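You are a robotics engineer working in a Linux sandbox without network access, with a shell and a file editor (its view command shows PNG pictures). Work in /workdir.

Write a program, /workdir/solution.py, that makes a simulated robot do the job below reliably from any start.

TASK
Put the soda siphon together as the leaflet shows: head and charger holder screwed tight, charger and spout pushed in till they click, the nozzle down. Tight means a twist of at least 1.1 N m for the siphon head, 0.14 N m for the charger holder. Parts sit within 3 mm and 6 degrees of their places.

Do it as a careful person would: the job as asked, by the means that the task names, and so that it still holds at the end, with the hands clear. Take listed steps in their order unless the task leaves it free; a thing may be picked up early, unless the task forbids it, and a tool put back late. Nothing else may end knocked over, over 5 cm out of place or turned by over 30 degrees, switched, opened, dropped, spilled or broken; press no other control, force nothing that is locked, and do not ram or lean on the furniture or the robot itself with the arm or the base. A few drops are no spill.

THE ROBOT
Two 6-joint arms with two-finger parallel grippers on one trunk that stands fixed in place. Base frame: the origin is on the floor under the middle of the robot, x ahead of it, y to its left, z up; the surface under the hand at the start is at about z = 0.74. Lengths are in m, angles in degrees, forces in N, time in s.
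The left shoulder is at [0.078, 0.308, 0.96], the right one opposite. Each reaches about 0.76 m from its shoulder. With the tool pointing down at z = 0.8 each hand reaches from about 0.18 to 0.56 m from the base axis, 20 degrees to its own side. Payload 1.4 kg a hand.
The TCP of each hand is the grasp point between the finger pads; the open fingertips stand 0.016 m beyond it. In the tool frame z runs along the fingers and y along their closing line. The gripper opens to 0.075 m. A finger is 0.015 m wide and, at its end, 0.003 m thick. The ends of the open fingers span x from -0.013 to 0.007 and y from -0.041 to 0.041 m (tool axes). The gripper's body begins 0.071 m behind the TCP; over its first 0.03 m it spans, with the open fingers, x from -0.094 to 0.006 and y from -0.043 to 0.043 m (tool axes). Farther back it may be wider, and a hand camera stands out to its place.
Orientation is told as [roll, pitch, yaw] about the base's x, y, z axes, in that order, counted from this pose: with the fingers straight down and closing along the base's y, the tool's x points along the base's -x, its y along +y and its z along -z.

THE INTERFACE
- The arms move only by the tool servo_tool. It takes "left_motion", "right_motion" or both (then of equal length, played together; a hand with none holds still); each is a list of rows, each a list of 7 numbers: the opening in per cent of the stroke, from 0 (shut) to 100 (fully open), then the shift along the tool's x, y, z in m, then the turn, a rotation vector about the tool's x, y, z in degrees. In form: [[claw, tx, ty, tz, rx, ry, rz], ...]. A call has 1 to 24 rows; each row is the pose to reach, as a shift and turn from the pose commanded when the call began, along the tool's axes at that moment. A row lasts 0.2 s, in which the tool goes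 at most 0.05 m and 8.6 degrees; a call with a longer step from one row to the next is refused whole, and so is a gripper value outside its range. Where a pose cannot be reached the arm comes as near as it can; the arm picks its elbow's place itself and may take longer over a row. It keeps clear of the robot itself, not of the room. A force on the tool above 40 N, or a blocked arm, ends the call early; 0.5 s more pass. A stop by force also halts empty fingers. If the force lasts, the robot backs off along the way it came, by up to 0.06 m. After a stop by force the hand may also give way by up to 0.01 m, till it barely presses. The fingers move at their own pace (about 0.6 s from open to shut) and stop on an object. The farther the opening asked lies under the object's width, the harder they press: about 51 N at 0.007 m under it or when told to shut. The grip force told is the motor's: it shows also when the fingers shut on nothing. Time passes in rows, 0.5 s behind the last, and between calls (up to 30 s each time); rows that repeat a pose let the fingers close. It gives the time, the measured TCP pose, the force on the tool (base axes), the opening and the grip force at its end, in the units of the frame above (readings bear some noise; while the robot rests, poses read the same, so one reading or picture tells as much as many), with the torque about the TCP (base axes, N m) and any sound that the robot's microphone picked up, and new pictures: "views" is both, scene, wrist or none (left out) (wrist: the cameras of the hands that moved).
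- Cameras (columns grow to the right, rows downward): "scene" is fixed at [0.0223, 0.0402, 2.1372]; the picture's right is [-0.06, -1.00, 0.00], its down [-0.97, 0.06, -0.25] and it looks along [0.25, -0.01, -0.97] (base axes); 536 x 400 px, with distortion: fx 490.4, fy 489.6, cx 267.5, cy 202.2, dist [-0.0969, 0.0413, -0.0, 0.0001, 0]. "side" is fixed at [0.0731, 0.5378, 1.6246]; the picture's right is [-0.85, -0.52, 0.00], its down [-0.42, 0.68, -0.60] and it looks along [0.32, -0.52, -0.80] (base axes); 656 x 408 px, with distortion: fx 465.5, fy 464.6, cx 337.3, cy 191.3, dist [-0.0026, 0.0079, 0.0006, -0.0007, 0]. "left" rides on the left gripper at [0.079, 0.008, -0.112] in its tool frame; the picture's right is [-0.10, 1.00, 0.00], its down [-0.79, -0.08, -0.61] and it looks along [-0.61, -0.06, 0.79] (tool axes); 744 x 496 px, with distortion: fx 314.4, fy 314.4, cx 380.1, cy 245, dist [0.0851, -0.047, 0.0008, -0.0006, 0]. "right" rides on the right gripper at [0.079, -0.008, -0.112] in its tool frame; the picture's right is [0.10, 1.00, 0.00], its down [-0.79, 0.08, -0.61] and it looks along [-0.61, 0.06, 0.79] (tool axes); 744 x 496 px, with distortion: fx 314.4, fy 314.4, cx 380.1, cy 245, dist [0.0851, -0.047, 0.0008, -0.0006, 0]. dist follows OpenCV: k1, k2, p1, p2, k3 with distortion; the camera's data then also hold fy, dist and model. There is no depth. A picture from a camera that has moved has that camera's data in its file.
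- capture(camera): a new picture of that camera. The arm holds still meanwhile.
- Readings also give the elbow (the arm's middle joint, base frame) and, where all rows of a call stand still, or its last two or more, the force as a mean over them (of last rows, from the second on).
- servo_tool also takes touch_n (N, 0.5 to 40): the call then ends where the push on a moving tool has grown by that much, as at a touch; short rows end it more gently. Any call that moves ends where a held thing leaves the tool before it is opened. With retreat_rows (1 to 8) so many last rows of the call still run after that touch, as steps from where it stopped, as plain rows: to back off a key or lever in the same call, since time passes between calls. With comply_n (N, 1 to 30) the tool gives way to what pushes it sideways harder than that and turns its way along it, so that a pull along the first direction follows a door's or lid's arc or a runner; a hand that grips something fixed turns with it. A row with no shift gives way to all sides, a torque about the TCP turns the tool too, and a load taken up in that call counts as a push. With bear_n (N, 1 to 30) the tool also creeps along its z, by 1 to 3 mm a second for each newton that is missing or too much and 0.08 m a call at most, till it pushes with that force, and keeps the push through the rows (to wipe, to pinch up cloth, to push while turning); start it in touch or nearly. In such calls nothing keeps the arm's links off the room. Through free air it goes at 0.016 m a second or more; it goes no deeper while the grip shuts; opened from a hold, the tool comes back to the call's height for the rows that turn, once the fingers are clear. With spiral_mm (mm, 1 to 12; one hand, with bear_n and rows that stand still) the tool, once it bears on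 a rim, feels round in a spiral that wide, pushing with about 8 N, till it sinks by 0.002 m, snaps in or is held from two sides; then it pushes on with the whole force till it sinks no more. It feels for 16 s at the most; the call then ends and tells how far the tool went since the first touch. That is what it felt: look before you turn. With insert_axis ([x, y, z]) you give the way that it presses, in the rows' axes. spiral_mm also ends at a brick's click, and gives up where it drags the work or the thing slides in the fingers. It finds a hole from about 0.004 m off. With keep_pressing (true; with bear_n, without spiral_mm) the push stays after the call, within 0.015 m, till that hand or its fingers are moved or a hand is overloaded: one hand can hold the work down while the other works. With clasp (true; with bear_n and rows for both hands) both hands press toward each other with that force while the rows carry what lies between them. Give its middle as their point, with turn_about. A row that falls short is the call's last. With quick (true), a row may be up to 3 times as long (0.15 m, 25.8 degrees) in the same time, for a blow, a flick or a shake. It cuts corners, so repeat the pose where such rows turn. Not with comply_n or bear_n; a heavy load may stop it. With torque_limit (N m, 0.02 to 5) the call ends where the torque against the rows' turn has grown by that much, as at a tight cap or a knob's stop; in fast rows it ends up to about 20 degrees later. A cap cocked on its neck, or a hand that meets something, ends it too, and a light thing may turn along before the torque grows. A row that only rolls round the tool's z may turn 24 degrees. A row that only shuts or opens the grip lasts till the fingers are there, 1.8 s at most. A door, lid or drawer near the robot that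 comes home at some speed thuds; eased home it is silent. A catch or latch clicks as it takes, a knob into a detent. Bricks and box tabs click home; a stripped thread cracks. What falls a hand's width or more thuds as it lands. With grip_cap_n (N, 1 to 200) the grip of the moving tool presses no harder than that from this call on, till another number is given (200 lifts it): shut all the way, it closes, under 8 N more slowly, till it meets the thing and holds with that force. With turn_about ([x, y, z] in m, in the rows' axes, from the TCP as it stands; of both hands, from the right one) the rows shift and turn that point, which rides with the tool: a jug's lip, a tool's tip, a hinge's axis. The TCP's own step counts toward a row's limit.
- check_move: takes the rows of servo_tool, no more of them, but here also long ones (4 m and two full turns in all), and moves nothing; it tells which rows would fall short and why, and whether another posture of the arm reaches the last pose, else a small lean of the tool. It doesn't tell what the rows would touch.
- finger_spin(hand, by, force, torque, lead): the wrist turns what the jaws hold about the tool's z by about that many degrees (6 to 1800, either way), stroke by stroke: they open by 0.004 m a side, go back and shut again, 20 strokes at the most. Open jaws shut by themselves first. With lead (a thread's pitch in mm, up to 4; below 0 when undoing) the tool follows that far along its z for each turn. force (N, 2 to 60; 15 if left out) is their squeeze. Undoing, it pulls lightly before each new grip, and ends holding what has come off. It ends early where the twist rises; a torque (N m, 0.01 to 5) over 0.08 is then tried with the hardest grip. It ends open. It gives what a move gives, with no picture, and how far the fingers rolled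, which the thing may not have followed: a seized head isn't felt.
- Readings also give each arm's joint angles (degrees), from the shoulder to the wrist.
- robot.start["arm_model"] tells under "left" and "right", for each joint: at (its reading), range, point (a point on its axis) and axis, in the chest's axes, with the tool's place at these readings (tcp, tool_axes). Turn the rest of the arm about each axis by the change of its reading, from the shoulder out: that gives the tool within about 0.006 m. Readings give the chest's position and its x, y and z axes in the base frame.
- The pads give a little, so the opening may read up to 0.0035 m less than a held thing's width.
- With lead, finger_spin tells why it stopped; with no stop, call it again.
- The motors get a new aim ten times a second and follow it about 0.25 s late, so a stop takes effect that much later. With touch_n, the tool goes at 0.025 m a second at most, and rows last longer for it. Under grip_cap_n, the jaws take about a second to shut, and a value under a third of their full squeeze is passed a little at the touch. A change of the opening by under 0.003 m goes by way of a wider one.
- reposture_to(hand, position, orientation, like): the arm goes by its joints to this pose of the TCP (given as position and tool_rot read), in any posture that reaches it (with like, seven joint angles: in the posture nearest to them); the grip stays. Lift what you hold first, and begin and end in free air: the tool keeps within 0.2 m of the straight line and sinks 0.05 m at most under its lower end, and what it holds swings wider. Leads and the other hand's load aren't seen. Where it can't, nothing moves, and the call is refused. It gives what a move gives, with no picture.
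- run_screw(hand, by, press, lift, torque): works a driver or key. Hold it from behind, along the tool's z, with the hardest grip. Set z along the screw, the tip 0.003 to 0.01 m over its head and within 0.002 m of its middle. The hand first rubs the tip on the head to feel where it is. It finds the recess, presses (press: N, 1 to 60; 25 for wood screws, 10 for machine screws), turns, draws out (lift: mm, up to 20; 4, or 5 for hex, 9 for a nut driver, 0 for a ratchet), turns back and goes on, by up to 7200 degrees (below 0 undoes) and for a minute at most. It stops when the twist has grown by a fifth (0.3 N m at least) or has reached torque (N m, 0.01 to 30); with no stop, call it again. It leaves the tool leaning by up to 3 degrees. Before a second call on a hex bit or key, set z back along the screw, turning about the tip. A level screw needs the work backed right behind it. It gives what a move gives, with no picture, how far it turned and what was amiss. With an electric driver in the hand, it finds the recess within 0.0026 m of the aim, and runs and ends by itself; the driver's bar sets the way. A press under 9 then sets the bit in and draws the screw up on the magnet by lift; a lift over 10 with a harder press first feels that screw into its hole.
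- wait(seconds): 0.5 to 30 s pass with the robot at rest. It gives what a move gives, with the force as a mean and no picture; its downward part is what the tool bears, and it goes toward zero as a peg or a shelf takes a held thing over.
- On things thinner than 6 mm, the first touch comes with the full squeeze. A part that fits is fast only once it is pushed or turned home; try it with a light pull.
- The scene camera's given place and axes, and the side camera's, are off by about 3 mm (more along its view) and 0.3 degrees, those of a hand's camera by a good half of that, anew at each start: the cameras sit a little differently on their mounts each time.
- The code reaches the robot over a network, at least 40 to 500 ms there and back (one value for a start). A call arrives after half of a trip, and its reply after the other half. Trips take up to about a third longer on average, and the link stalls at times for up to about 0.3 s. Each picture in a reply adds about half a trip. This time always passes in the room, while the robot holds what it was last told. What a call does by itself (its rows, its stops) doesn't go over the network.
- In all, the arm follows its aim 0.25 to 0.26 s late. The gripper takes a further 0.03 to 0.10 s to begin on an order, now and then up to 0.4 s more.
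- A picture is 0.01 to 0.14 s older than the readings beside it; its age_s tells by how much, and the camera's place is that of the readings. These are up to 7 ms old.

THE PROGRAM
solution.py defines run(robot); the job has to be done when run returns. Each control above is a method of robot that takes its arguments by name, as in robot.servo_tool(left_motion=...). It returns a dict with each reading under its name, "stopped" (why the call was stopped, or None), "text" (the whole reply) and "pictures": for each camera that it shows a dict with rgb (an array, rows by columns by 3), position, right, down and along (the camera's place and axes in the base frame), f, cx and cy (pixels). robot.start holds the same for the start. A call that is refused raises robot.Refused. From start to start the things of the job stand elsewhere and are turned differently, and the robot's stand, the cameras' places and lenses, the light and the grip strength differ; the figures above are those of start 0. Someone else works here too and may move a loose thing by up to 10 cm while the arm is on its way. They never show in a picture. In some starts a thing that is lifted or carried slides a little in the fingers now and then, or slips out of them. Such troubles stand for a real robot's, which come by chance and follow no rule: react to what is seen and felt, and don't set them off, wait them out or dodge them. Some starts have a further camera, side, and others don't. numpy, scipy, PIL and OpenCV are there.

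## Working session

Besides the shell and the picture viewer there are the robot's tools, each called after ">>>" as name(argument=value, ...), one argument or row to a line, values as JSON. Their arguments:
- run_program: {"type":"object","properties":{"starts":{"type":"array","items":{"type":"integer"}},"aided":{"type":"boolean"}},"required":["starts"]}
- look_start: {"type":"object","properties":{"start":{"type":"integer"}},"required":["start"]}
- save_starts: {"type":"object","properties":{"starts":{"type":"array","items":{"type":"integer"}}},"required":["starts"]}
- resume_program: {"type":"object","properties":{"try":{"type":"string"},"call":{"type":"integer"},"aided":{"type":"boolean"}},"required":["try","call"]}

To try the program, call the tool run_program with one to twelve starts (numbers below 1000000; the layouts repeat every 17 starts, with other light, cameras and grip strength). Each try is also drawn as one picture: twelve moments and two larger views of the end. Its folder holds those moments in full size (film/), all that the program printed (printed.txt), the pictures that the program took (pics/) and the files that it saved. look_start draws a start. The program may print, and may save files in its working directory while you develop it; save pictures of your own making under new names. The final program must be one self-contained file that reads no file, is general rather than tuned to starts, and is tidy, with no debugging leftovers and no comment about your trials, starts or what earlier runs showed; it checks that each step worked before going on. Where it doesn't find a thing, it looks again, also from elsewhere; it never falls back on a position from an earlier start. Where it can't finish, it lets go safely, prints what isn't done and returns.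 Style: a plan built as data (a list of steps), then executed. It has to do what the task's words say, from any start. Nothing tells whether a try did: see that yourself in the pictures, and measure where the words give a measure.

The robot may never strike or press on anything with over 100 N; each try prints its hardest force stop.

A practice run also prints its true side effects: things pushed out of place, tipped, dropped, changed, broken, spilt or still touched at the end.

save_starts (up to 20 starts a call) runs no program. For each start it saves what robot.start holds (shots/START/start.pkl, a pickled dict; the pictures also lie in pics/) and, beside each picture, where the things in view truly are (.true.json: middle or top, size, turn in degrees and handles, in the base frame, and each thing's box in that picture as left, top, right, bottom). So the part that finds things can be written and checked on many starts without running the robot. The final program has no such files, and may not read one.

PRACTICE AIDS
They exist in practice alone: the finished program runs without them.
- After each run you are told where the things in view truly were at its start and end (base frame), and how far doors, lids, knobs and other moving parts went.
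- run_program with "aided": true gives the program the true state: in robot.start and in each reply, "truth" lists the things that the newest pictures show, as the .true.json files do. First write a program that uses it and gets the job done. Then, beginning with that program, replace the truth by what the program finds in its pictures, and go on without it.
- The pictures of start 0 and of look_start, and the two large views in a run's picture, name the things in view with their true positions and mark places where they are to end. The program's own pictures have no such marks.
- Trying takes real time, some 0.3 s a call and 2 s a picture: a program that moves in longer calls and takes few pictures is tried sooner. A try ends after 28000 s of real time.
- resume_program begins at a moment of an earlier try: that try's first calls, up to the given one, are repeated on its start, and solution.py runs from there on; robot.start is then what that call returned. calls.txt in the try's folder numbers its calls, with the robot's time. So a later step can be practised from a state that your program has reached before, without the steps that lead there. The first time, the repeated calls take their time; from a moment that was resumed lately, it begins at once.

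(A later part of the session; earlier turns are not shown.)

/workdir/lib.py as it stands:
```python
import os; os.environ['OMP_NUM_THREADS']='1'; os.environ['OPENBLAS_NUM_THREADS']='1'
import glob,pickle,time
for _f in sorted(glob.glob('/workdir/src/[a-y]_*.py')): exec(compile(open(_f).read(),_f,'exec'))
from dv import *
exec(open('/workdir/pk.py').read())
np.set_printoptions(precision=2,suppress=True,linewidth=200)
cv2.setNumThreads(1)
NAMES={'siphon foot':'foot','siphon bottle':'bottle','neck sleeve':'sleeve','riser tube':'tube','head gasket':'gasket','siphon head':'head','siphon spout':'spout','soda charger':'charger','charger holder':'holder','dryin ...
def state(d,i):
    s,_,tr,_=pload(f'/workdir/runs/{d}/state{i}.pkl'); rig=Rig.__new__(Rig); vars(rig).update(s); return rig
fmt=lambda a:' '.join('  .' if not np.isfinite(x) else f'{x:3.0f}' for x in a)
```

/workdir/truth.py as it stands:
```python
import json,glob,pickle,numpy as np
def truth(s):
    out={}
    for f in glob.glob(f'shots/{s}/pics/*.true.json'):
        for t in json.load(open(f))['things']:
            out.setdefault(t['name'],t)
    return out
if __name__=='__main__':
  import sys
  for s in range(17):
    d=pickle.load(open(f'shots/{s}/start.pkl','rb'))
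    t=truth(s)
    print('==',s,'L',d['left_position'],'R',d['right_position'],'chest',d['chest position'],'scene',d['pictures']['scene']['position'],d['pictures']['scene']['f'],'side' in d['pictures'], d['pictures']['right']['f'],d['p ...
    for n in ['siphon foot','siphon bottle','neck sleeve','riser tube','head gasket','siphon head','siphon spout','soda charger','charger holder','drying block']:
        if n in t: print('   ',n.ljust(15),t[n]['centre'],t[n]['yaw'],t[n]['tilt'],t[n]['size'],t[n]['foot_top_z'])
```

```bash
cd /workdir && cat dev.py pk.py show.sh; cat dv.py | head -60; cat t25.py; cat t17.py; ls runs; ls runs/025* | head -30
```

```text
# ================================================================ development wrapper
import os, pickle, time, traceback
np.set_printoptions(precision=1, suppress=True, linewidth=200)
cv2.setNumThreads(1)
TRUE = {'siphon foot': 'foot', 'siphon bottle': 'bottle', 'neck sleeve': 'sleeve', 'riser tube': 'tube', 'head gasket': 'gasket',
        'siphon head': 'head', 'siphon spout': 'spout', 'soda charger': 'charger', 'charger holder': 'holder', 'drying block': 'block'}
DEV = dict(calls=0, truth={}, notes=[], rig=None, log=None, keep=True)


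def L(*a):
    if DEV['log'] is None: DEV['log'] = open('log.txt', 'a')
    print(*a, file=DEV['log'], flush=True)


def _call(self, name, **kw):
    reply = _call0(self, name, **kw)
    DEV['calls'] += 1
    for t in reply.get('truth') or []:
        if t['name'] in TRUE: DEV['truth'][TRUE[t['name']]] = t
    if name != 'capture':
        with open('calls.pkl', 'ab') as f: pickle.dump((DEV['calls'], name, kw, {k: v for k, v in reply.items() if k != 'pictures'}, dict(self.belief.q)), f)
        sides = [s for s in SIDES if s + '_motion' in kw or kw.get('hand') == s] or SIDES
        opts = {k: v for k, v in kw.items() if not k.endswith('_motion')}
        extra = [l for l in reply['text'].split('\n') if not l.startswith(('clock', 'left_', 'right_', 'chest', 'left joints', 'right joints'))]
        L(f" #{DEV['calls']} {reply['clock']:.0f}s {name[:5]}", *[f"{s[0]} n{len(kw.get(s + '_motion', []))} p{origin(self.belief.pose(s)) * 1000} F{np.array(reply.get(s + '_mean force', reply[s + '_force']))} T{np.round(reply[s + '_ft_torque'], 2).tolist()} w{self.widths[s] * 1000:.1f}/{reply[s + '_grip_force']:.0f}" for s in sides],
          opts or '', reply['stopped'] or '', ' '.join(extra)[:400])
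    return reply


_call0, Rig.call = Rig.call, _call


def _go(self, side, goal, *a, **kw):
    reply = _go0(self, side, goal, *a, **kw)
    t = twist_to(goal, self.belief.pose(side))
    L(f"   go miss {t[:3] * 1000} {np.degrees(norm(t[3:])):.1f}deg")
    return reply


_go0, Rig.go = Rig.go, _go


def _trim(self, side, goal, mm, point=(0, 0, 0), *a, **kw):
    c = DEV['calls']
    r = _trim0(self, side, goal, mm, point, *a, **kw)
    off, angle = self.miss(side, goal, point)
    L(f"   trim {r} in {DEV['calls'] - c} miss {off} {angle:.1f}deg")
    return r


_trim0, Rig.trim = Rig.trim, _trim


def _note(self, view, m):
    DEV['notes'].append((m.name, m.support, norm(m.z), m.outline.uv.copy() if len(m.outline.points) else None))


Eyes.note = _note


def _look(rig, side, name=None):
    DEV['notes'].clear()
    pic0 = rig.picture
    keep = []
    rig.picture = lambda s: keep.append(pic0(s)) or keep[-1]
    before = rig.belief.copy()
    try: result = _look0(rig, side, name)
    finally: del rig.picture
    seen = DEV['seen']
    im = cv2.resize(keep[0]['rgb'][..., ::-1], None, fx=2, fy=2)
    for n, s, z, uv in DEV['notes']:
        if uv is not None:
            for u in uv: cv2.circle(im, tuple(np.round(2 * u + .5).astype(int).tolist()), 1, (0, 255, 0) if seen.get(n, True) else (0, 0, 255), -1)
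    cv2.imwrite(f"v{DEV['calls']:03d}.jpg", im, [cv2.IMWRITE_JPEG_QUALITY, 70])
    if DEV.get('keep'): pdump((before, dict(rig.widths), rig.eyes.grey, side, {k: v for k, v in keep[0].items() if k != 'rgb'}, cv2.imencode('.jpg', keep[0]['rgb'], [cv2.IMWRITE_JPEG_QUALITY, 97])[1]), f"v{DEV['calls']:03d}.pkl")
    L(f" #{DEV['calls']} LOOK {side[0]} {name or ''}={result}", ' '.join(f"{n[:4]}{'+' if seen.get(n, True) else '?' if seen[n] is None else '!'}{s:.2f}/{z:.0f}" for n, s, z, _ in DEV['notes']))
    b = rig.belief
    for n in b.things():
        if b.parent[n] in SIDES and PARTS.get(n):
            base = PARTS[n].base
            line = f"     {n} in hand {origin(b.local[n]) * 1000} ax {b.local[n][:3, 2] * 57.3}"
            if base in b.local:
                T = inverse(b.pose(base) @ PARTS[n].seat) @ b.pose(n)
                line += f" to seat {origin(T) * 1000} {degrees_between(T[:3, 2], Z):.1f}deg sd {np.sqrt(np.diag(b.doubt(n, base))) * 1000}"
                if n in DEV['truth'] and base in DEV['truth']:
                    e = (true_centre(b, n) - true_centre(b, base) - DEV['truth'][n]['centre'] + DEV['truth'][base]['centre']) * 1000
                    line += f" ERR {e} tilt {degrees_between(b.pose(n)[:3, 2], Z):.0f}/{DEV['truth'][n]['tilt']}"
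            L(line)
    return result


def _track_all(self, *a, **kw):
    DEV['seen'] = _track_all0(self, *a, **kw)
    return DEV['seen']


_track_all0, Eyes.track_all = Eyes.track_all, _track_all


def _wind(rig, name, thread, degrees):
    r = _wind0(rig, name, thread, degrees)
    t = DEV['truth'].get(name)
    L(f"   WIND {name} plan {degrees:.0f} went {r[0]:.0f} twist {r[1]:.2f} friction {rig.drives[WORKER].edge(1)[5] * 10:.2f} short {off_seat(rig.belief, name)[0]:.1f}", (t['yaw'], t['foot_top_z'][0], t['tilt']) if t else '')
    return r


_wind0, wind = wind, _wind


def _take(rig, name, c):
    L(f"   TAKE {name} {c.side} cost {c.cost:.1f} grip {c.grip.at} tilt {degrees_between(c.grasp[:3, 2], -Z):.0f} up {c.grasp[2, 0]:.1f}")
    return _take0(rig, name, c)


_take0, take = take, _take
_look0, look = look, _look


def true_centre(b, n):
    return apply(b.pose(n), np.array({'head': (19.5e-3, 12.8e-3, .034), 'spout': (-.0155, 0, -.0095)}.get(n, SHAPES[n].centre)))


def dump(rig):
    b = rig.belief
    for n in b.things():
        if n == 'leaflet': continue
        t = DEV['truth'].get(n)
        if b.parent[n] or n == 'foot':
            L(f"    {n} on {b.parent[n]} {origin(b.local[n]) * 1000} tilt {degrees_between(b.local[n][:3, 2], Z):.1f} yaw {np.degrees(np.arctan2(*b.pose(n)[1::-1, 0])):.0f}",
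              f"true {t['centre']} z{t['foot_top_z']} tilt {t['tilt']} yaw {t['yaw']}" if t else '')


def save(rig, tag, i):
    state = {k: v for k, v in vars(rig).items() if k not in ('robot', 'reply')}
    pdump((state, DEV['calls'], DEV['truth'], i), f'state{tag}.pkl')


def restore(robot, path):
    state, DEV['calls'], DEV['truth'], i = pload(path)
    rig = Rig.__new__(Rig)
    vars(rig).update(state, robot=robot, reply=robot.start)
    known = [BODY, COLLAR] + [g for p in PARTS.values() for g in p.grips] + [t.grip for t in THREADS.values()]
    rig.grips = {s: min(known, key=lambda k: (k != g, k.at != g.at)) for s, g in rig.grips.items()}
    return rig, i


def attempt(rig, action, arguments):
    for k in range(TRIES):
        try:
            tidy_up(rig, arguments)
            action(rig, *arguments)
            return True
        except Trouble as trouble:
            where = traceback.extract_tb(trouble.__traceback__)
            L(f"!! TROUBLE after call {DEV['calls']}: {trouble} <", ' '.join(f.name for f in where[1:] if f.name[0] != '_'))
            dump(rig)
            save(rig, f"{DEV['step']}_{DEV['calls']}", DEV['step'])
            print(f"#{DEV['calls']} {trouble}")
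    return False


def run(robot):
    t0 = time.time()
    rig, first = restore(robot, RESUME) if RESUME else (Rig(robot), 0)
    for i, (_, action, *arguments) in list(enumerate(PLAN))[first:]:
        L(f"== step {i} {action.__name__} {arguments} after call {DEV['calls']} real {time.time() - t0:.0f}s cpu {time.process_time():.0f}")
        DEV['step'] = i
        save(rig, i, i)
        try: ok = attempt(rig, action, arguments)
        except Exception as e:
            L(traceback.format_exc()); print('CRASH', i, action.__name__, arguments, repr(e)); dump(rig); return
        dump(rig)
        if not ok:
            L('== FAILED'); print('FAILED', i, action.__name__, arguments); return
    L(f"== end after call {DEV['calls']} real {time.time() - t0:.0f}s"); save(rig, len(PLAN), len(PLAN))


class _P(pickle.Pickler):
    def persistent_id(self, o):
        if isinstance(o, type) and globals().get(o.__name__) is o and o.__module__ == Rig.__module__: return o.__name__


class _U(pickle.Unpickler):
    def persistent_load(self, n): return globals()[n]


def pdump(o, path):
    with open(path, 'wb') as f: _P(f, 2).dump(o)


def pload(path):
    with open(path, 'rb') as f: return _U(f).load()
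#!/bin/bash
# show.sh RUN from-pattern [lines]
grep -v "go miss" /workdir/runs/$1/log.txt | awk "/$2/,0" | grep -v '^  File\|^    ~\|^    [a-z_]*(' | grep -v "^ #.*servo.*n[1-4] p.*/[0-9]*  *$" | sed 's/ T\[[^]]*\]//; s/  */ /g' | cut -c1-${4:-175} | head -${3:-70}
import pickle,glob,numpy as np,cv2
def load(n):
    f=sorted(glob.glob(f'/workdir/runs/{int(n):03d}_*/log.pkl'))[0]
    return pickle.load(open(f,'rb'))
def pics(n,cams=('left','right')):
    st,log=load(n); out=[]
    for name,tag,kw,o in log:
        for c,p in o.get('pictures',{}).items():
            if c in cams: out.append((c,p,o,tag))
    return out
def sheet(ims,cols,name):
    ims=list(ims); H=max(i.shape[0] for i in ims); W=max(i.shape[1] for i in ims)
    ims=[np.pad(i,((0,H-i.shape[0]),(0,W-i.shape[1]),(0,0))) for i in ims]
    while len(ims)%cols: ims.append(np.zeros_like(ims[0]))
    cv2.imwrite(name,np.vstack([np.hstack(ims[i:i+cols]) for i in range(0,len(ims),cols)])[...,::-1])
def crop(im,cx,cy,w,h,s=2,flip=True):
    x=int(np.clip(cx-w/2,0,im.shape[1]-w)); y=int(np.clip(cy-h/2,0,im.shape[0]-h))
    c=cv2.resize(im[y:y+h,x:x+w],None,fx=s,fy=s,interpolation=cv2.INTER_CUBIC)
    return np.ascontiguousarray(c[::-1,::-1]) if flip else c
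def load(n,s='*'):
    f=sorted(glob.glob(f'/workdir/runs/{int(n):03d}_start{s}/log.pkl'))[0]
    return pickle.load(open(f,'rb'))
def grid(im,x0,y0,w,h,s,step=20,gamma=0.6):
    c=cv2.resize((255*(im[y0:y0+h,x0:x0+w]/255.)**gamma).astype(np.uint8),None,fx=s,fy=s,interpolation=cv2.INTER_CUBIC)
    for x in range((x0+step-1)//step*step,x0+w,step):
        for y in range((y0+step-1)//step*step,y0+h,step):
            cv2.circle(c,(int((x-x0+.5)*s),int((y-y0+.5)*s)),1,(255,0,0),-1)
        cv2.putText(c,str(x),(int((x-x0+.5)*s)-12,10),0,0.38,(0,0,255),1)
    for y in range((y0+step-1)//step*step,y0+h,step): cv2.putText(c,str(y),(0,int((y-y0+.5)*s)+4),0,0.38,(0,0,255),1)
    return c
def calls(d):
    f=open(f'/workdir/runs/{d}/calls.pkl','rb'); out=[]
    while True:
        try: out.append(pickle.load(f))
        except EOFError: return out
def plot(series,name,W=1400,h=150):
    ims=[]
    for title,ys in series:
        im=np.full((h,W,3),255,np.uint8); ys=np.atleast_2d(ys); lo,hi=ys.min(),ys.max(); hi=max(hi,lo+1e-9)
        f=lambda y:(h-8-(y-lo)/(hi-lo)*(h-16))
        cv2.line(im,(0,int(f(0))),(W,int(f(0))),(200,200,200))
        for y,c in zip(ys,[(255,0,0),(0,0,255),(0,150,0),(0,0,0)]):
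            p=np.c_[np.linspace(5,W-5,len(y)),f(y)].astype(np.int32); cv2.polylines(im,[p],False,c)
            for u in p: cv2.circle(im,tuple(u.tolist()),1,c,-1)
        cv2.putText(im,f'{title} {lo:.2f}..{hi:.2f}',(5,12),0,0.45,(0,0,0)); im[-1]=0; ims.append(im)
    cv2.imwrite(name,np.vstack(ims)[...,::-1])
from lib import *
import re,collections
chains,out=pload('runs/025_start0/probe.pkl')
raw=Belief(chains)
for s in SIDES:
    raw.local[s + ' base'] = pose(chains[s].points[0]); raw.local[s + ' sag'] = np.zeros(6); raw.local[s] = np.eye(4)
D=[]; FREE=[]; cnt=collections.Counter()
for kind,ql,S,G,t in out:
    m=re.search(r"short: row 9 \(row 9: (.*?); short by ([\d.]+) m and ([\d.]+) deg",t)
    d=unit(origin(S)-origin(G))
    if 'every row' in t: cnt[kind,'free']+=1; FREE.append((kind,ql,S,G,0.,d))
    elif m and float(m[3])<1:
        cnt[kind,m[1]]+=1; T=shifted(G,d*float(m[2])); D.append((kind,m[1],ql,raw.posture('right',T)[0],T,d)); FREE.append((kind,ql,S,G,float(m[2]),d))
    else: cnt[kind,'other']+=1
def part(i): return 'fing' if i<48 else 'body' if i<69 else 'cam' if i==69 else 'wrist' if i<73 else 'fore' if i<79 else 'elbow' if i==79 else 'upper'
if __name__=='__main__':
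  print(cnt)
  st=collections.defaultdict(list)
  for kind,why,ql,qr,T,d in D:
    cr,rr=robot_balls(raw,'right',qr,.075)
    if 'other arm' in why:
        cl,rl=robot_balls(raw,'left',ql,.075); G=cdist(cl,cr)-rl[:,None]-rr; i,j=np.unravel_index(G.argmin(),G.shape); st[part(i),part(j)].append(G.min()*1000)
    elif 'body' in why:
        g={'plate':PLATE.gap(np.eye(4),cr[:76],rr[:76],.3),'mast':norm(cr[:,:2]-(-.05,0))-.035-rr,'own':(cdist(cr[:73],raw.arm_at('right',qr)[1][0:2].tolist()+cr[80:].tolist())-rr[:73,None]-.04).min(1)}
        k=min(g,key=lambda k:g[k].min()); st[k,part(g[k].argmin())].append(g[k].min()*1000)
  for k,v in sorted(st.items()): print(k,len(v),np.percentile(v,[0,10,50,90,100]).round())
# offline dry run of the planner on true layouts
from t7 import *
LEAF={0:(.59,-.07),5:(.56,-.06),9:(.58,-.09)}
def fake(s):
    rig=true_belief(s); rig.grips={}; b=rig.belief
    if 'leaflet' not in b.local: b.put('leaflet',pose((*LEAF[s],TABLE)),spread(0,0))
    return rig
def putat(b,n,T): b.put(n,T,spread(1,1))
def dohold(rig,grip):
    b=rig.belief; rig.grips.pop(HELPER,None); b.moved(HELPER,b.posture(HELPER,PARKED[HELPER])[0]); rig.widths[HELPER]=.075
    if grip is None: return ''
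    c,g=choose_hold(rig,grip); T=b.pose('bottle')@g
    if np.isfinite(c): rig.grips[HELPER]=grip; b.moved(HELPER,b.posture(HELPER,T)[0]); rig.widths[HELPER]=grip.width*MM
    return f"H{c:.1f}@{np.degrees(np.arctan2(T[1,2],T[0,2])):.0f}/{degrees_between(T[:3,2],-Z):.0f} "
def strokes(rig,n):
    b=rig.belief; out=[]; L0=b.local[n]
    for y in range(0,180,30) if n=='head' else [0]:
        b.local[n]=L0@seat(0,0,-4,y)
        try: out.append(int(choose_stroke(rig,n,THREADS[n].grip,360)[1]))
        except Trouble: out.append(0)
    b.local[n]=L0@seat(0,0,-THREADS[n].travel); return f'S{out} '
def dry(s):
    rig=fake(s); b=rig.belief; t0=time.time()
    rig.spot,away=choose_spot(b); line=f'{s:2d} spot {rig.spot[0]*100:.0f},{rig.spot[1]*100:.0f} '
    def mv(n,goals):
        c=choose(rig,n,goals); putat(b,n,goals[0]); return f"mv {n[:4]} {c.side[0]}{c.cost:.1f}>{goals[0][0,3]*100:.0f},{goals[0][1,3]*100:.0f} "
    for n in away: line+=mv(n,free_place(rig,n))
    if norm(rig.spot-origin(b.pose('foot')))>.008: line+=mv('foot',pose(rig.spot)@SPINS)
    line+='| '
    for n in list(PARTS)[1:]:
        p=PARTS[n]; sides=(WORKER,) if p.hold else SIDES
        if n not in b.local: line+=f'{n[:4]} ? '; b.put(n,p.seat,spread(1,1),p.base); continue
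        if n=='spout':
            dohold(rig,None); al=(b.pose('bottle')@choose_hold(rig,COLLAR,without=['head'])[1])[:3,2]; y0=np.degrees(np.arctan2(al[0],-al[1])); y=np.clip(y0,-55,-25)
            b.local['head']=b.local['head']@seat(0,0,0,y-yaw_of(b.pose('head'))); line+=f'yaw {y0:.0f} '+dohold(rig,COLLAR)
        g=b.pose(p.base)@p.seats(); c=choose(rig,n,g,p.entry,sides)
        if c.cost>25:
            line+=f'({c.cost:.0f}) '
            try: line+=mv(n,free_place(rig,n,sides)); c=choose(rig,n,g,p.entry,sides)
            except Trouble as e: line+='NOPLACE '
        line+=f'{n[:4]} {c.side[0]}{tilt(c):.0f}:{c.cost:.0f} '
        b.put(n,p.seat,spread(1,1),p.base)
        if n=='head': line+=dohold(rig,BODY)
        if n in THREADS: line+=strokes(rig,n)
    print(line,f'{time.time()-t0:.0f}s',flush=True)
if __name__=='__main__':
    for s in map(int,sys.argv[1:]): dry(s)
002_start0
003_start0
004_start0
004_start15
005_start0
006_start1
006_start10
006_start11
006_start12
006_start2
006_start3
006_start4
006_start5
006_start6
006_start7
006_start8
006_start9
007_start9
008_start9
009_start4
009_start9
010_start9
011_start9
012_start9
013_start1
013_start4
013_start9
014_start10
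014_start6
014_start9
015_start10
015_start9
016_start9
017_start9
018_start9
019_start9
020_start9
021_start9
022_start9
023_start9
024_start1
024_start10
024_start13
024_start9
025_start0
026_start10
026_start9
calls.pkl
calls.txt
film
film.png
log.txt
pics
printed.txt
probe.pkl
solution.py
```

```bash
cd /workdir && cp -r src bak/src_c6 && python3 t25.py
```

```text
Counter({('arm', 'the arm would meet the other arm'): 519, ('arm', 'free'): 136, ('plate', "the arm would meet the robot's body"): 116, ('own', "the arm would meet the robot's body"): 107, ('mast', "the arm would meet the robot's body"): 101, ('arm', 'other'): 42, ('arm', 'the arm is stretched'): 27, ('mast', 'other'): 19, ('arm', "the arm can't take that pose from this posture"): 15, ('arm', 'joint 4 at its end (1 is at the shoulder)'): 8, ('own', 'free'): 6, ('plate', 'other'): 4, ('own', 'joint 4 at its end (1 is at the shoulder)'): 3, ('arm', "the arm would meet the robot's body"): 2, ('own', 'other'): 2, ('arm', 'joint 6 at its end (1 is at the shoulder)'): 1, ('own', 'joint 2 at its end (1 is at the shoulder)'): 1, ('own', 'joint 6 at its end (1 is at the shoulder)'): 1})
('body', 'body') 6 [-33. -30. -22.  -6.  -1.]
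('body', 'cam') 1 [-28. -28. -28. -28. -28.]
('body', 'fing') 34 [-29. -28. -20.  -4.  14.]
('body', 'wrist') 9 [ 0.  3. 10. 22. 22.]
('cam', 'body') 3 [-23. -20.  -6.   1.   3.]
('cam', 'fing') 5 [-12. -11.  -8.  23.  32.]
('cam', 'wrist') 1 [8. 8. 8. 8. 8.]
('elbow', 'cam') 1 [3. 3. 3. 3. 3.]
('elbow', 'fing') 24 [12. 13. 19. 57. 62.]
('fing', 'body') 73 [-32. -22. -13.   8.  13.]
('fing', 'cam') 6 [-23. -17.  -9.  -1.  -0.]
('fing', 'fing') 74 [-18. -16.  -6.  11.  16.]
('fing', 'fore') 31 [11. 11. 13. 18. 22.]
('fing', 'wrist') 115 [-7. -1.  8. 18. 27.]
('fore', 'cam') 1 [1. 1. 1. 1. 1.]
('fore', 'fing') 36 [-13.   1.  15.  32.  64.]
('fore', 'wrist') 2 [15. 16. 20. 23. 24.]
('mast', 'body') 6 [-11. -10.  -5.   2.   5.]
('mast', 'cam') 17 [-15. -13.  -7.  -1.   4.]
('mast', 'elbow') 1 [-9. -9. -9. -9. -9.]
('mast', 'fing') 46 [-3. -2.  1.  4.  8.]
('mast', 'fore') 11 [-3. -1.  7.  8.  8.]
('mast', 'wrist') 22 [-8. -6. -0.  7. 11.]
('own', 'body') 4 [-3. -3. -1.  2.  3.]
('own', 'cam') 45 [-14.  -9.  -2.   4.  11.]
('own', 'fing') 46 [ 6.  8. 12. 15. 17.]
('plate', 'body') 4 [-4. -3.  0.  2.  3.]
('plate', 'cam') 19 [-17. -11.  -7.  -3.   4.]
('plate', 'fing') 104 [-6.  1.  4.  7. 16.]
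('plate', 'wrist') 1 [-11. -11. -11. -11. -11.]
('upper', 'body') 1 [2. 2. 2. 2. 2.]
('upper', 'cam') 2 [1. 2. 5. 8. 9.]
('upper', 'fing') 44 [-8. -1.  6. 15. 32.]
('upper', 'wrist') 3 [10. 12. 21. 23. 23.]
('wrist', 'body') 3 [-2. -2.  0. 19. 23.]
('wrist', 'cam') 1 [24. 24. 24. 24. 24.]
('wrist', 'fing') 25 [-6. -3.  4. 16. 35.]
('wrist', 'fore') 4 [12. 12. 13. 17. 18.]
('wrist', 'wrist') 14 [ 2.  4. 10. 18. 24.]
```

```bash
cd /workdir && grep -h "would meet\|out of reach" runs/024*/log.txt | cut -c1-420 | head -8; echo; grep -h -o "\(stopped\|blocked\|force\)[^;]\{0,100\}" runs/024*/log.txt | cut -c1-100 | sed 's/[0-9.]\+/N/g' | sort | uniq -c | sort -rn | head; cat t7.py | head -40
```

```text
 #202 379s servo r n23 p[ 189.8  -25.3 1135. ] F[ 4.1 -4.8 -4.2] T[0.1, 0.12, -0.01] w74.8/0   right hand out of reach, approached as far as the arm can: row 23 (row 23: the arm would meet the robot's body; short by 0.017 m and 4.0 degrees) the right forearm leant on something, up to 5 N
 #203 380s servo r n7 p[ 189.9  -25.5 1135.7] F[ 3.9 -4.8 -3.6] T[0.09, 0.16, -0.02] w74.8/0   right hand out of reach, approached as far as the arm can: row 1 (row 1: the arm would meet the robot's body; short by 0.037 m and 6.0 degrees) the right forearm leant on something, up to 5 N
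 #204 382s servo r n7 p[ 189.9  -25.5 1135.8] F[ 2.7 -4.8 -4.9] T[0.05, 0.13, -0.02] w74.8/0   right hand out of reach, approached as far as the arm can: row 1 (row 1: the arm would meet the robot's body; short by 0.036 m and 6.0 degrees)
 #208 387s servo r n8 p[ 189.9  -25.3 1136.1] F[ 3.3 -4.2 -3.6] T[0.1, 0.12, -0.02] w74.8/0   right hand out of reach, approached as far as the arm can: row 1 (row 1: the arm would meet the robot's body; short by 0.013 m and 5.0 degrees)
 #209 388s servo r n8 p[ 189.9  -25.5 1136.2] F[ 3.4 -5.6 -3.5] T[0.04, 0.12, -0.05] w74.8/0   right hand out of reach, approached as far as the arm can: row 1 (row 1: the arm would meet the robot's body; short by 0.013 m and 5.0 degrees)
 #210 389s servo r n8 p[ 189.9  -25.4 1136.2] F[ 5.2 -5.2 -4.9] T[0.11, 0.14, -0.02] w74.8/0   right hand out of reach, approached as far as the arm can: row 1 (row 1: the arm would meet the robot's body; short by 0.013 m and 5.0 degrees)
 #214 395s servo r n8 p[ 189.8  -25.  1136.4] F[ 3.9 -5.1 -3.8] T[0.06, 0.11, -0.01] w74.8/0   right hand out of reach, approached as far as the arm can: row 1 (row 1: the arm would meet the robot's body; short by 0.012 m and 5.0 degrees)
 #215 396s servo r n8 p[ 189.8  -25.  1136.4] F[ 3.1 -4.8 -3.5] T[0.09, 0.11, -0.01] w74.8/0   right hand out of reach, approached as far as the arm can: row 1 (row 1: the arm would meet the robot's body; short by 0.013 m and 5.0 degrees)

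      2 stopped in row N (right hand): the torque grew by the amount asked
from lib import *
from truth import truth
import sys,types
def true_belief(s):
    st=pickle.load(open(f'shots/{s}/start.pkl','rb')); ch={h:Chain(st,h) for h in SIDES}; b=Belief(ch)
    for h in SIDES: b.moved(h,b.posture(h,PARKED[h])[0])
    for n,t in truth(s).items():
        if n not in NAMES: continue
        n=NAMES[n]; c=np.array(t['centre']); R=turn(Z,t['yaw'])
        if n=='leaflet': T=pose((c[0]-0.085,c[1],TABLE))
        elif n=='tube':
            R=R@turn(Z,-90)@turn(Y,t['tilt']); T=pose(c-R@np.array([0,0,.09]),R); T[2,3]=TABLE+(0.004 if t['tilt']>50 else 0.007)
        else:
            k={'head':(19.5e-3,12.8e-3,.034),'spout':(-.0155,0,-.0095)}.get(n,SHAPES[n].centre); T=pose(c-R@np.array(k),R)
            if n!='spout': T[2,3]=TABLE
            else: T[2,3]=TABLE+0.047
        b.put(n,T,spread(1,1))
    return types.SimpleNamespace(belief=b,widths={h:0.075 for h in SIDES})
def tilt(c): return degrees_between(c.grasp[:3,2],-Z)*(1 if c.grasp[2,0]<0 else -1)
if __name__=='__main__':
  for s in range(17):
    rig=true_belief(s); b=rig.belief; t0=time.time(); line=f'{s:2d} '
    b.put('foot',pose((float(sys.argv[1]),float(sys.argv[2]),TABLE)),spread(1,1))
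    for n in list(PARTS)[1:]:
        if n not in b.local: line+=f'{n[:4]} ?    '; continue
        g=seats_of(b,n)
        if n=='spout': g=b.pose('head')@SPINS@PARTS[n].seat
        c=choose(rig,n,g,PARTS[n].entry); line+=f'{n[:4]} {c.side[0]}{tilt(c):4.0f} {c.cost:4.1f} | '
        b.put(n,inverse(b.pose(PARTS[n].base))@(b.pose(PARTS[n].base)@PARTS[n].seat),spread(1,1),PARTS[n].base)
    print(line,f'{time.time()-t0:.0f}s')
```

```bash
cd /workdir && for s in 1 9 10 13; do echo "--- $s"; grep "^== \|^!! " runs/024_start$s/log.txt | cut -c1-150 | head -30; done; ls runs/024_start9/*.pkl | wc -l
```

```text
--- 1
== step 0 survey [] after call 0 real 0s cpu 1
== step 1 place_foot [] after call 20 real 50s cpu 14
== step 2 fit ['bottle'] after call 37 real 83s cpu 16
== step 3 fit ['sleeve'] after call 81 real 155s cpu 21
== step 4 fit ['tube'] after call 121 real 224s cpu 26
!! TROUBLE after call 151: the tube does not go in < fit insert enter
!! TROUBLE after call 166: the tube does not go in < fit insert enter
== step 5 fit ['gasket'] after call 185 real 352s cpu 36
!! TROUBLE after call 198: the right arm finds no free way < fit insert line_up watch travel
!! TROUBLE after call 205: the right arm finds no free way < fit insert line_up watch travel
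!! TROUBLE after call 211: the right arm finds no free way < fit insert line_up watch travel
!! TROUBLE after call 217: the right arm finds no free way < fit insert line_up watch travel
!! TROUBLE after call 223: the right arm finds no free way < fit insert line_up watch travel
!! TROUBLE after call 229: the right arm finds no free way < fit insert line_up watch travel
== FAILED
--- 9
== step 0 survey [] after call 0 real 0s cpu 1
== step 1 place_foot [] after call 20 real 43s cpu 15
== step 2 fit ['bottle'] after call 20 real 43s cpu 15
== step 3 fit ['sleeve'] after call 73 real 133s cpu 24
== step 4 fit ['tube'] after call 108 real 183s cpu 28
== step 5 fit ['gasket'] after call 164 real 259s cpu 35
== step 6 fit ['head'] after call 207 real 325s cpu 41
== step 7 screw ['head'] after call 241 real 371s cpu 46
== step 8 swivel [] after call 375 real 893s cpu 55
== step 9 fit ['spout'] after call 392 real 922s cpu 56
!! TROUBLE after call 457: the spout does not line up with its place < fit insert line_up
!! TROUBLE after call 482: the spout does not go in < fit insert enter
== step 10 fit ['charger'] after call 518 real 1134s cpu 69
== step 11 fit ['holder'] after call 546 real 1197s cpu 73
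!! TROUBLE after call 577: the holder does not line up with its place < fit insert line_up
!! TROUBLE after call 599: the holder does not line up with its place < fit insert line_up
!! TROUBLE after call 618: the holder does not line up with its place < fit insert line_up
!! TROUBLE after call 639: the holder does not line up with its place < fit insert line_up
!! TROUBLE after call 661: the holder does not line up with its place < fit insert line_up
!! TROUBLE after call 682: the holder does not line up with its place < fit insert line_up
== FAILED
--- 10
== step 0 survey [] after call 0 real 0s cpu 1
== step 1 place_foot [] after call 20 real 51s cpu 18
== step 2 fit ['bottle'] after call 38 real 83s cpu 20
== step 3 fit ['sleeve'] after call 77 real 142s cpu 25
== step 4 fit ['tube'] after call 110 real 190s cpu 29
== step 5 fit ['gasket'] after call 149 real 248s cpu 34
== step 6 fit ['head'] after call 188 real 302s cpu 38
!! TROUBLE after call 223: the head does not go in < fit insert enter
== step 7 screw ['head'] after call 241 real 377s cpu 46
!! TROUBLE after call 269: the right arm finds no free way < screw <genexpr> stroke grasp travel
!! TROUBLE after call 272: the right arm finds no free way < screw <genexpr> stroke grasp travel
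!! TROUBLE after call 275: the right arm finds no free way < screw <genexpr> stroke grasp travel
!! TROUBLE after call 278: the right arm finds no free way < screw <genexpr> stroke grasp travel
!! TROUBLE after call 281: the right arm finds no free way < screw <genexpr> stroke grasp travel
!! TROUBLE after call 284: the right arm finds no free way < screw <genexpr> stroke grasp travel
== FAILED
--- 13
== step 0 survey [] after call 0 real 0s cpu 1
== step 1 place_foot [] after call 20 real 55s cpu 20
!! TROUBLE after call 31: the right arm finds no free way < tidy_up find_all locate travel
!! TROUBLE after call 43: the right arm finds no free way < tidy_up find_all locate travel
!! TROUBLE after call 55: the right arm finds no free way < tidy_up find_all locate travel
!! TROUBLE after call 67: the right arm finds no free way < tidy_up find_all locate travel
!! TROUBLE after call 79: the right arm finds no free way < tidy_up find_all locate travel
!! TROUBLE after call 91: the right arm finds no free way < tidy_up find_all locate travel
== FAILED
277
```

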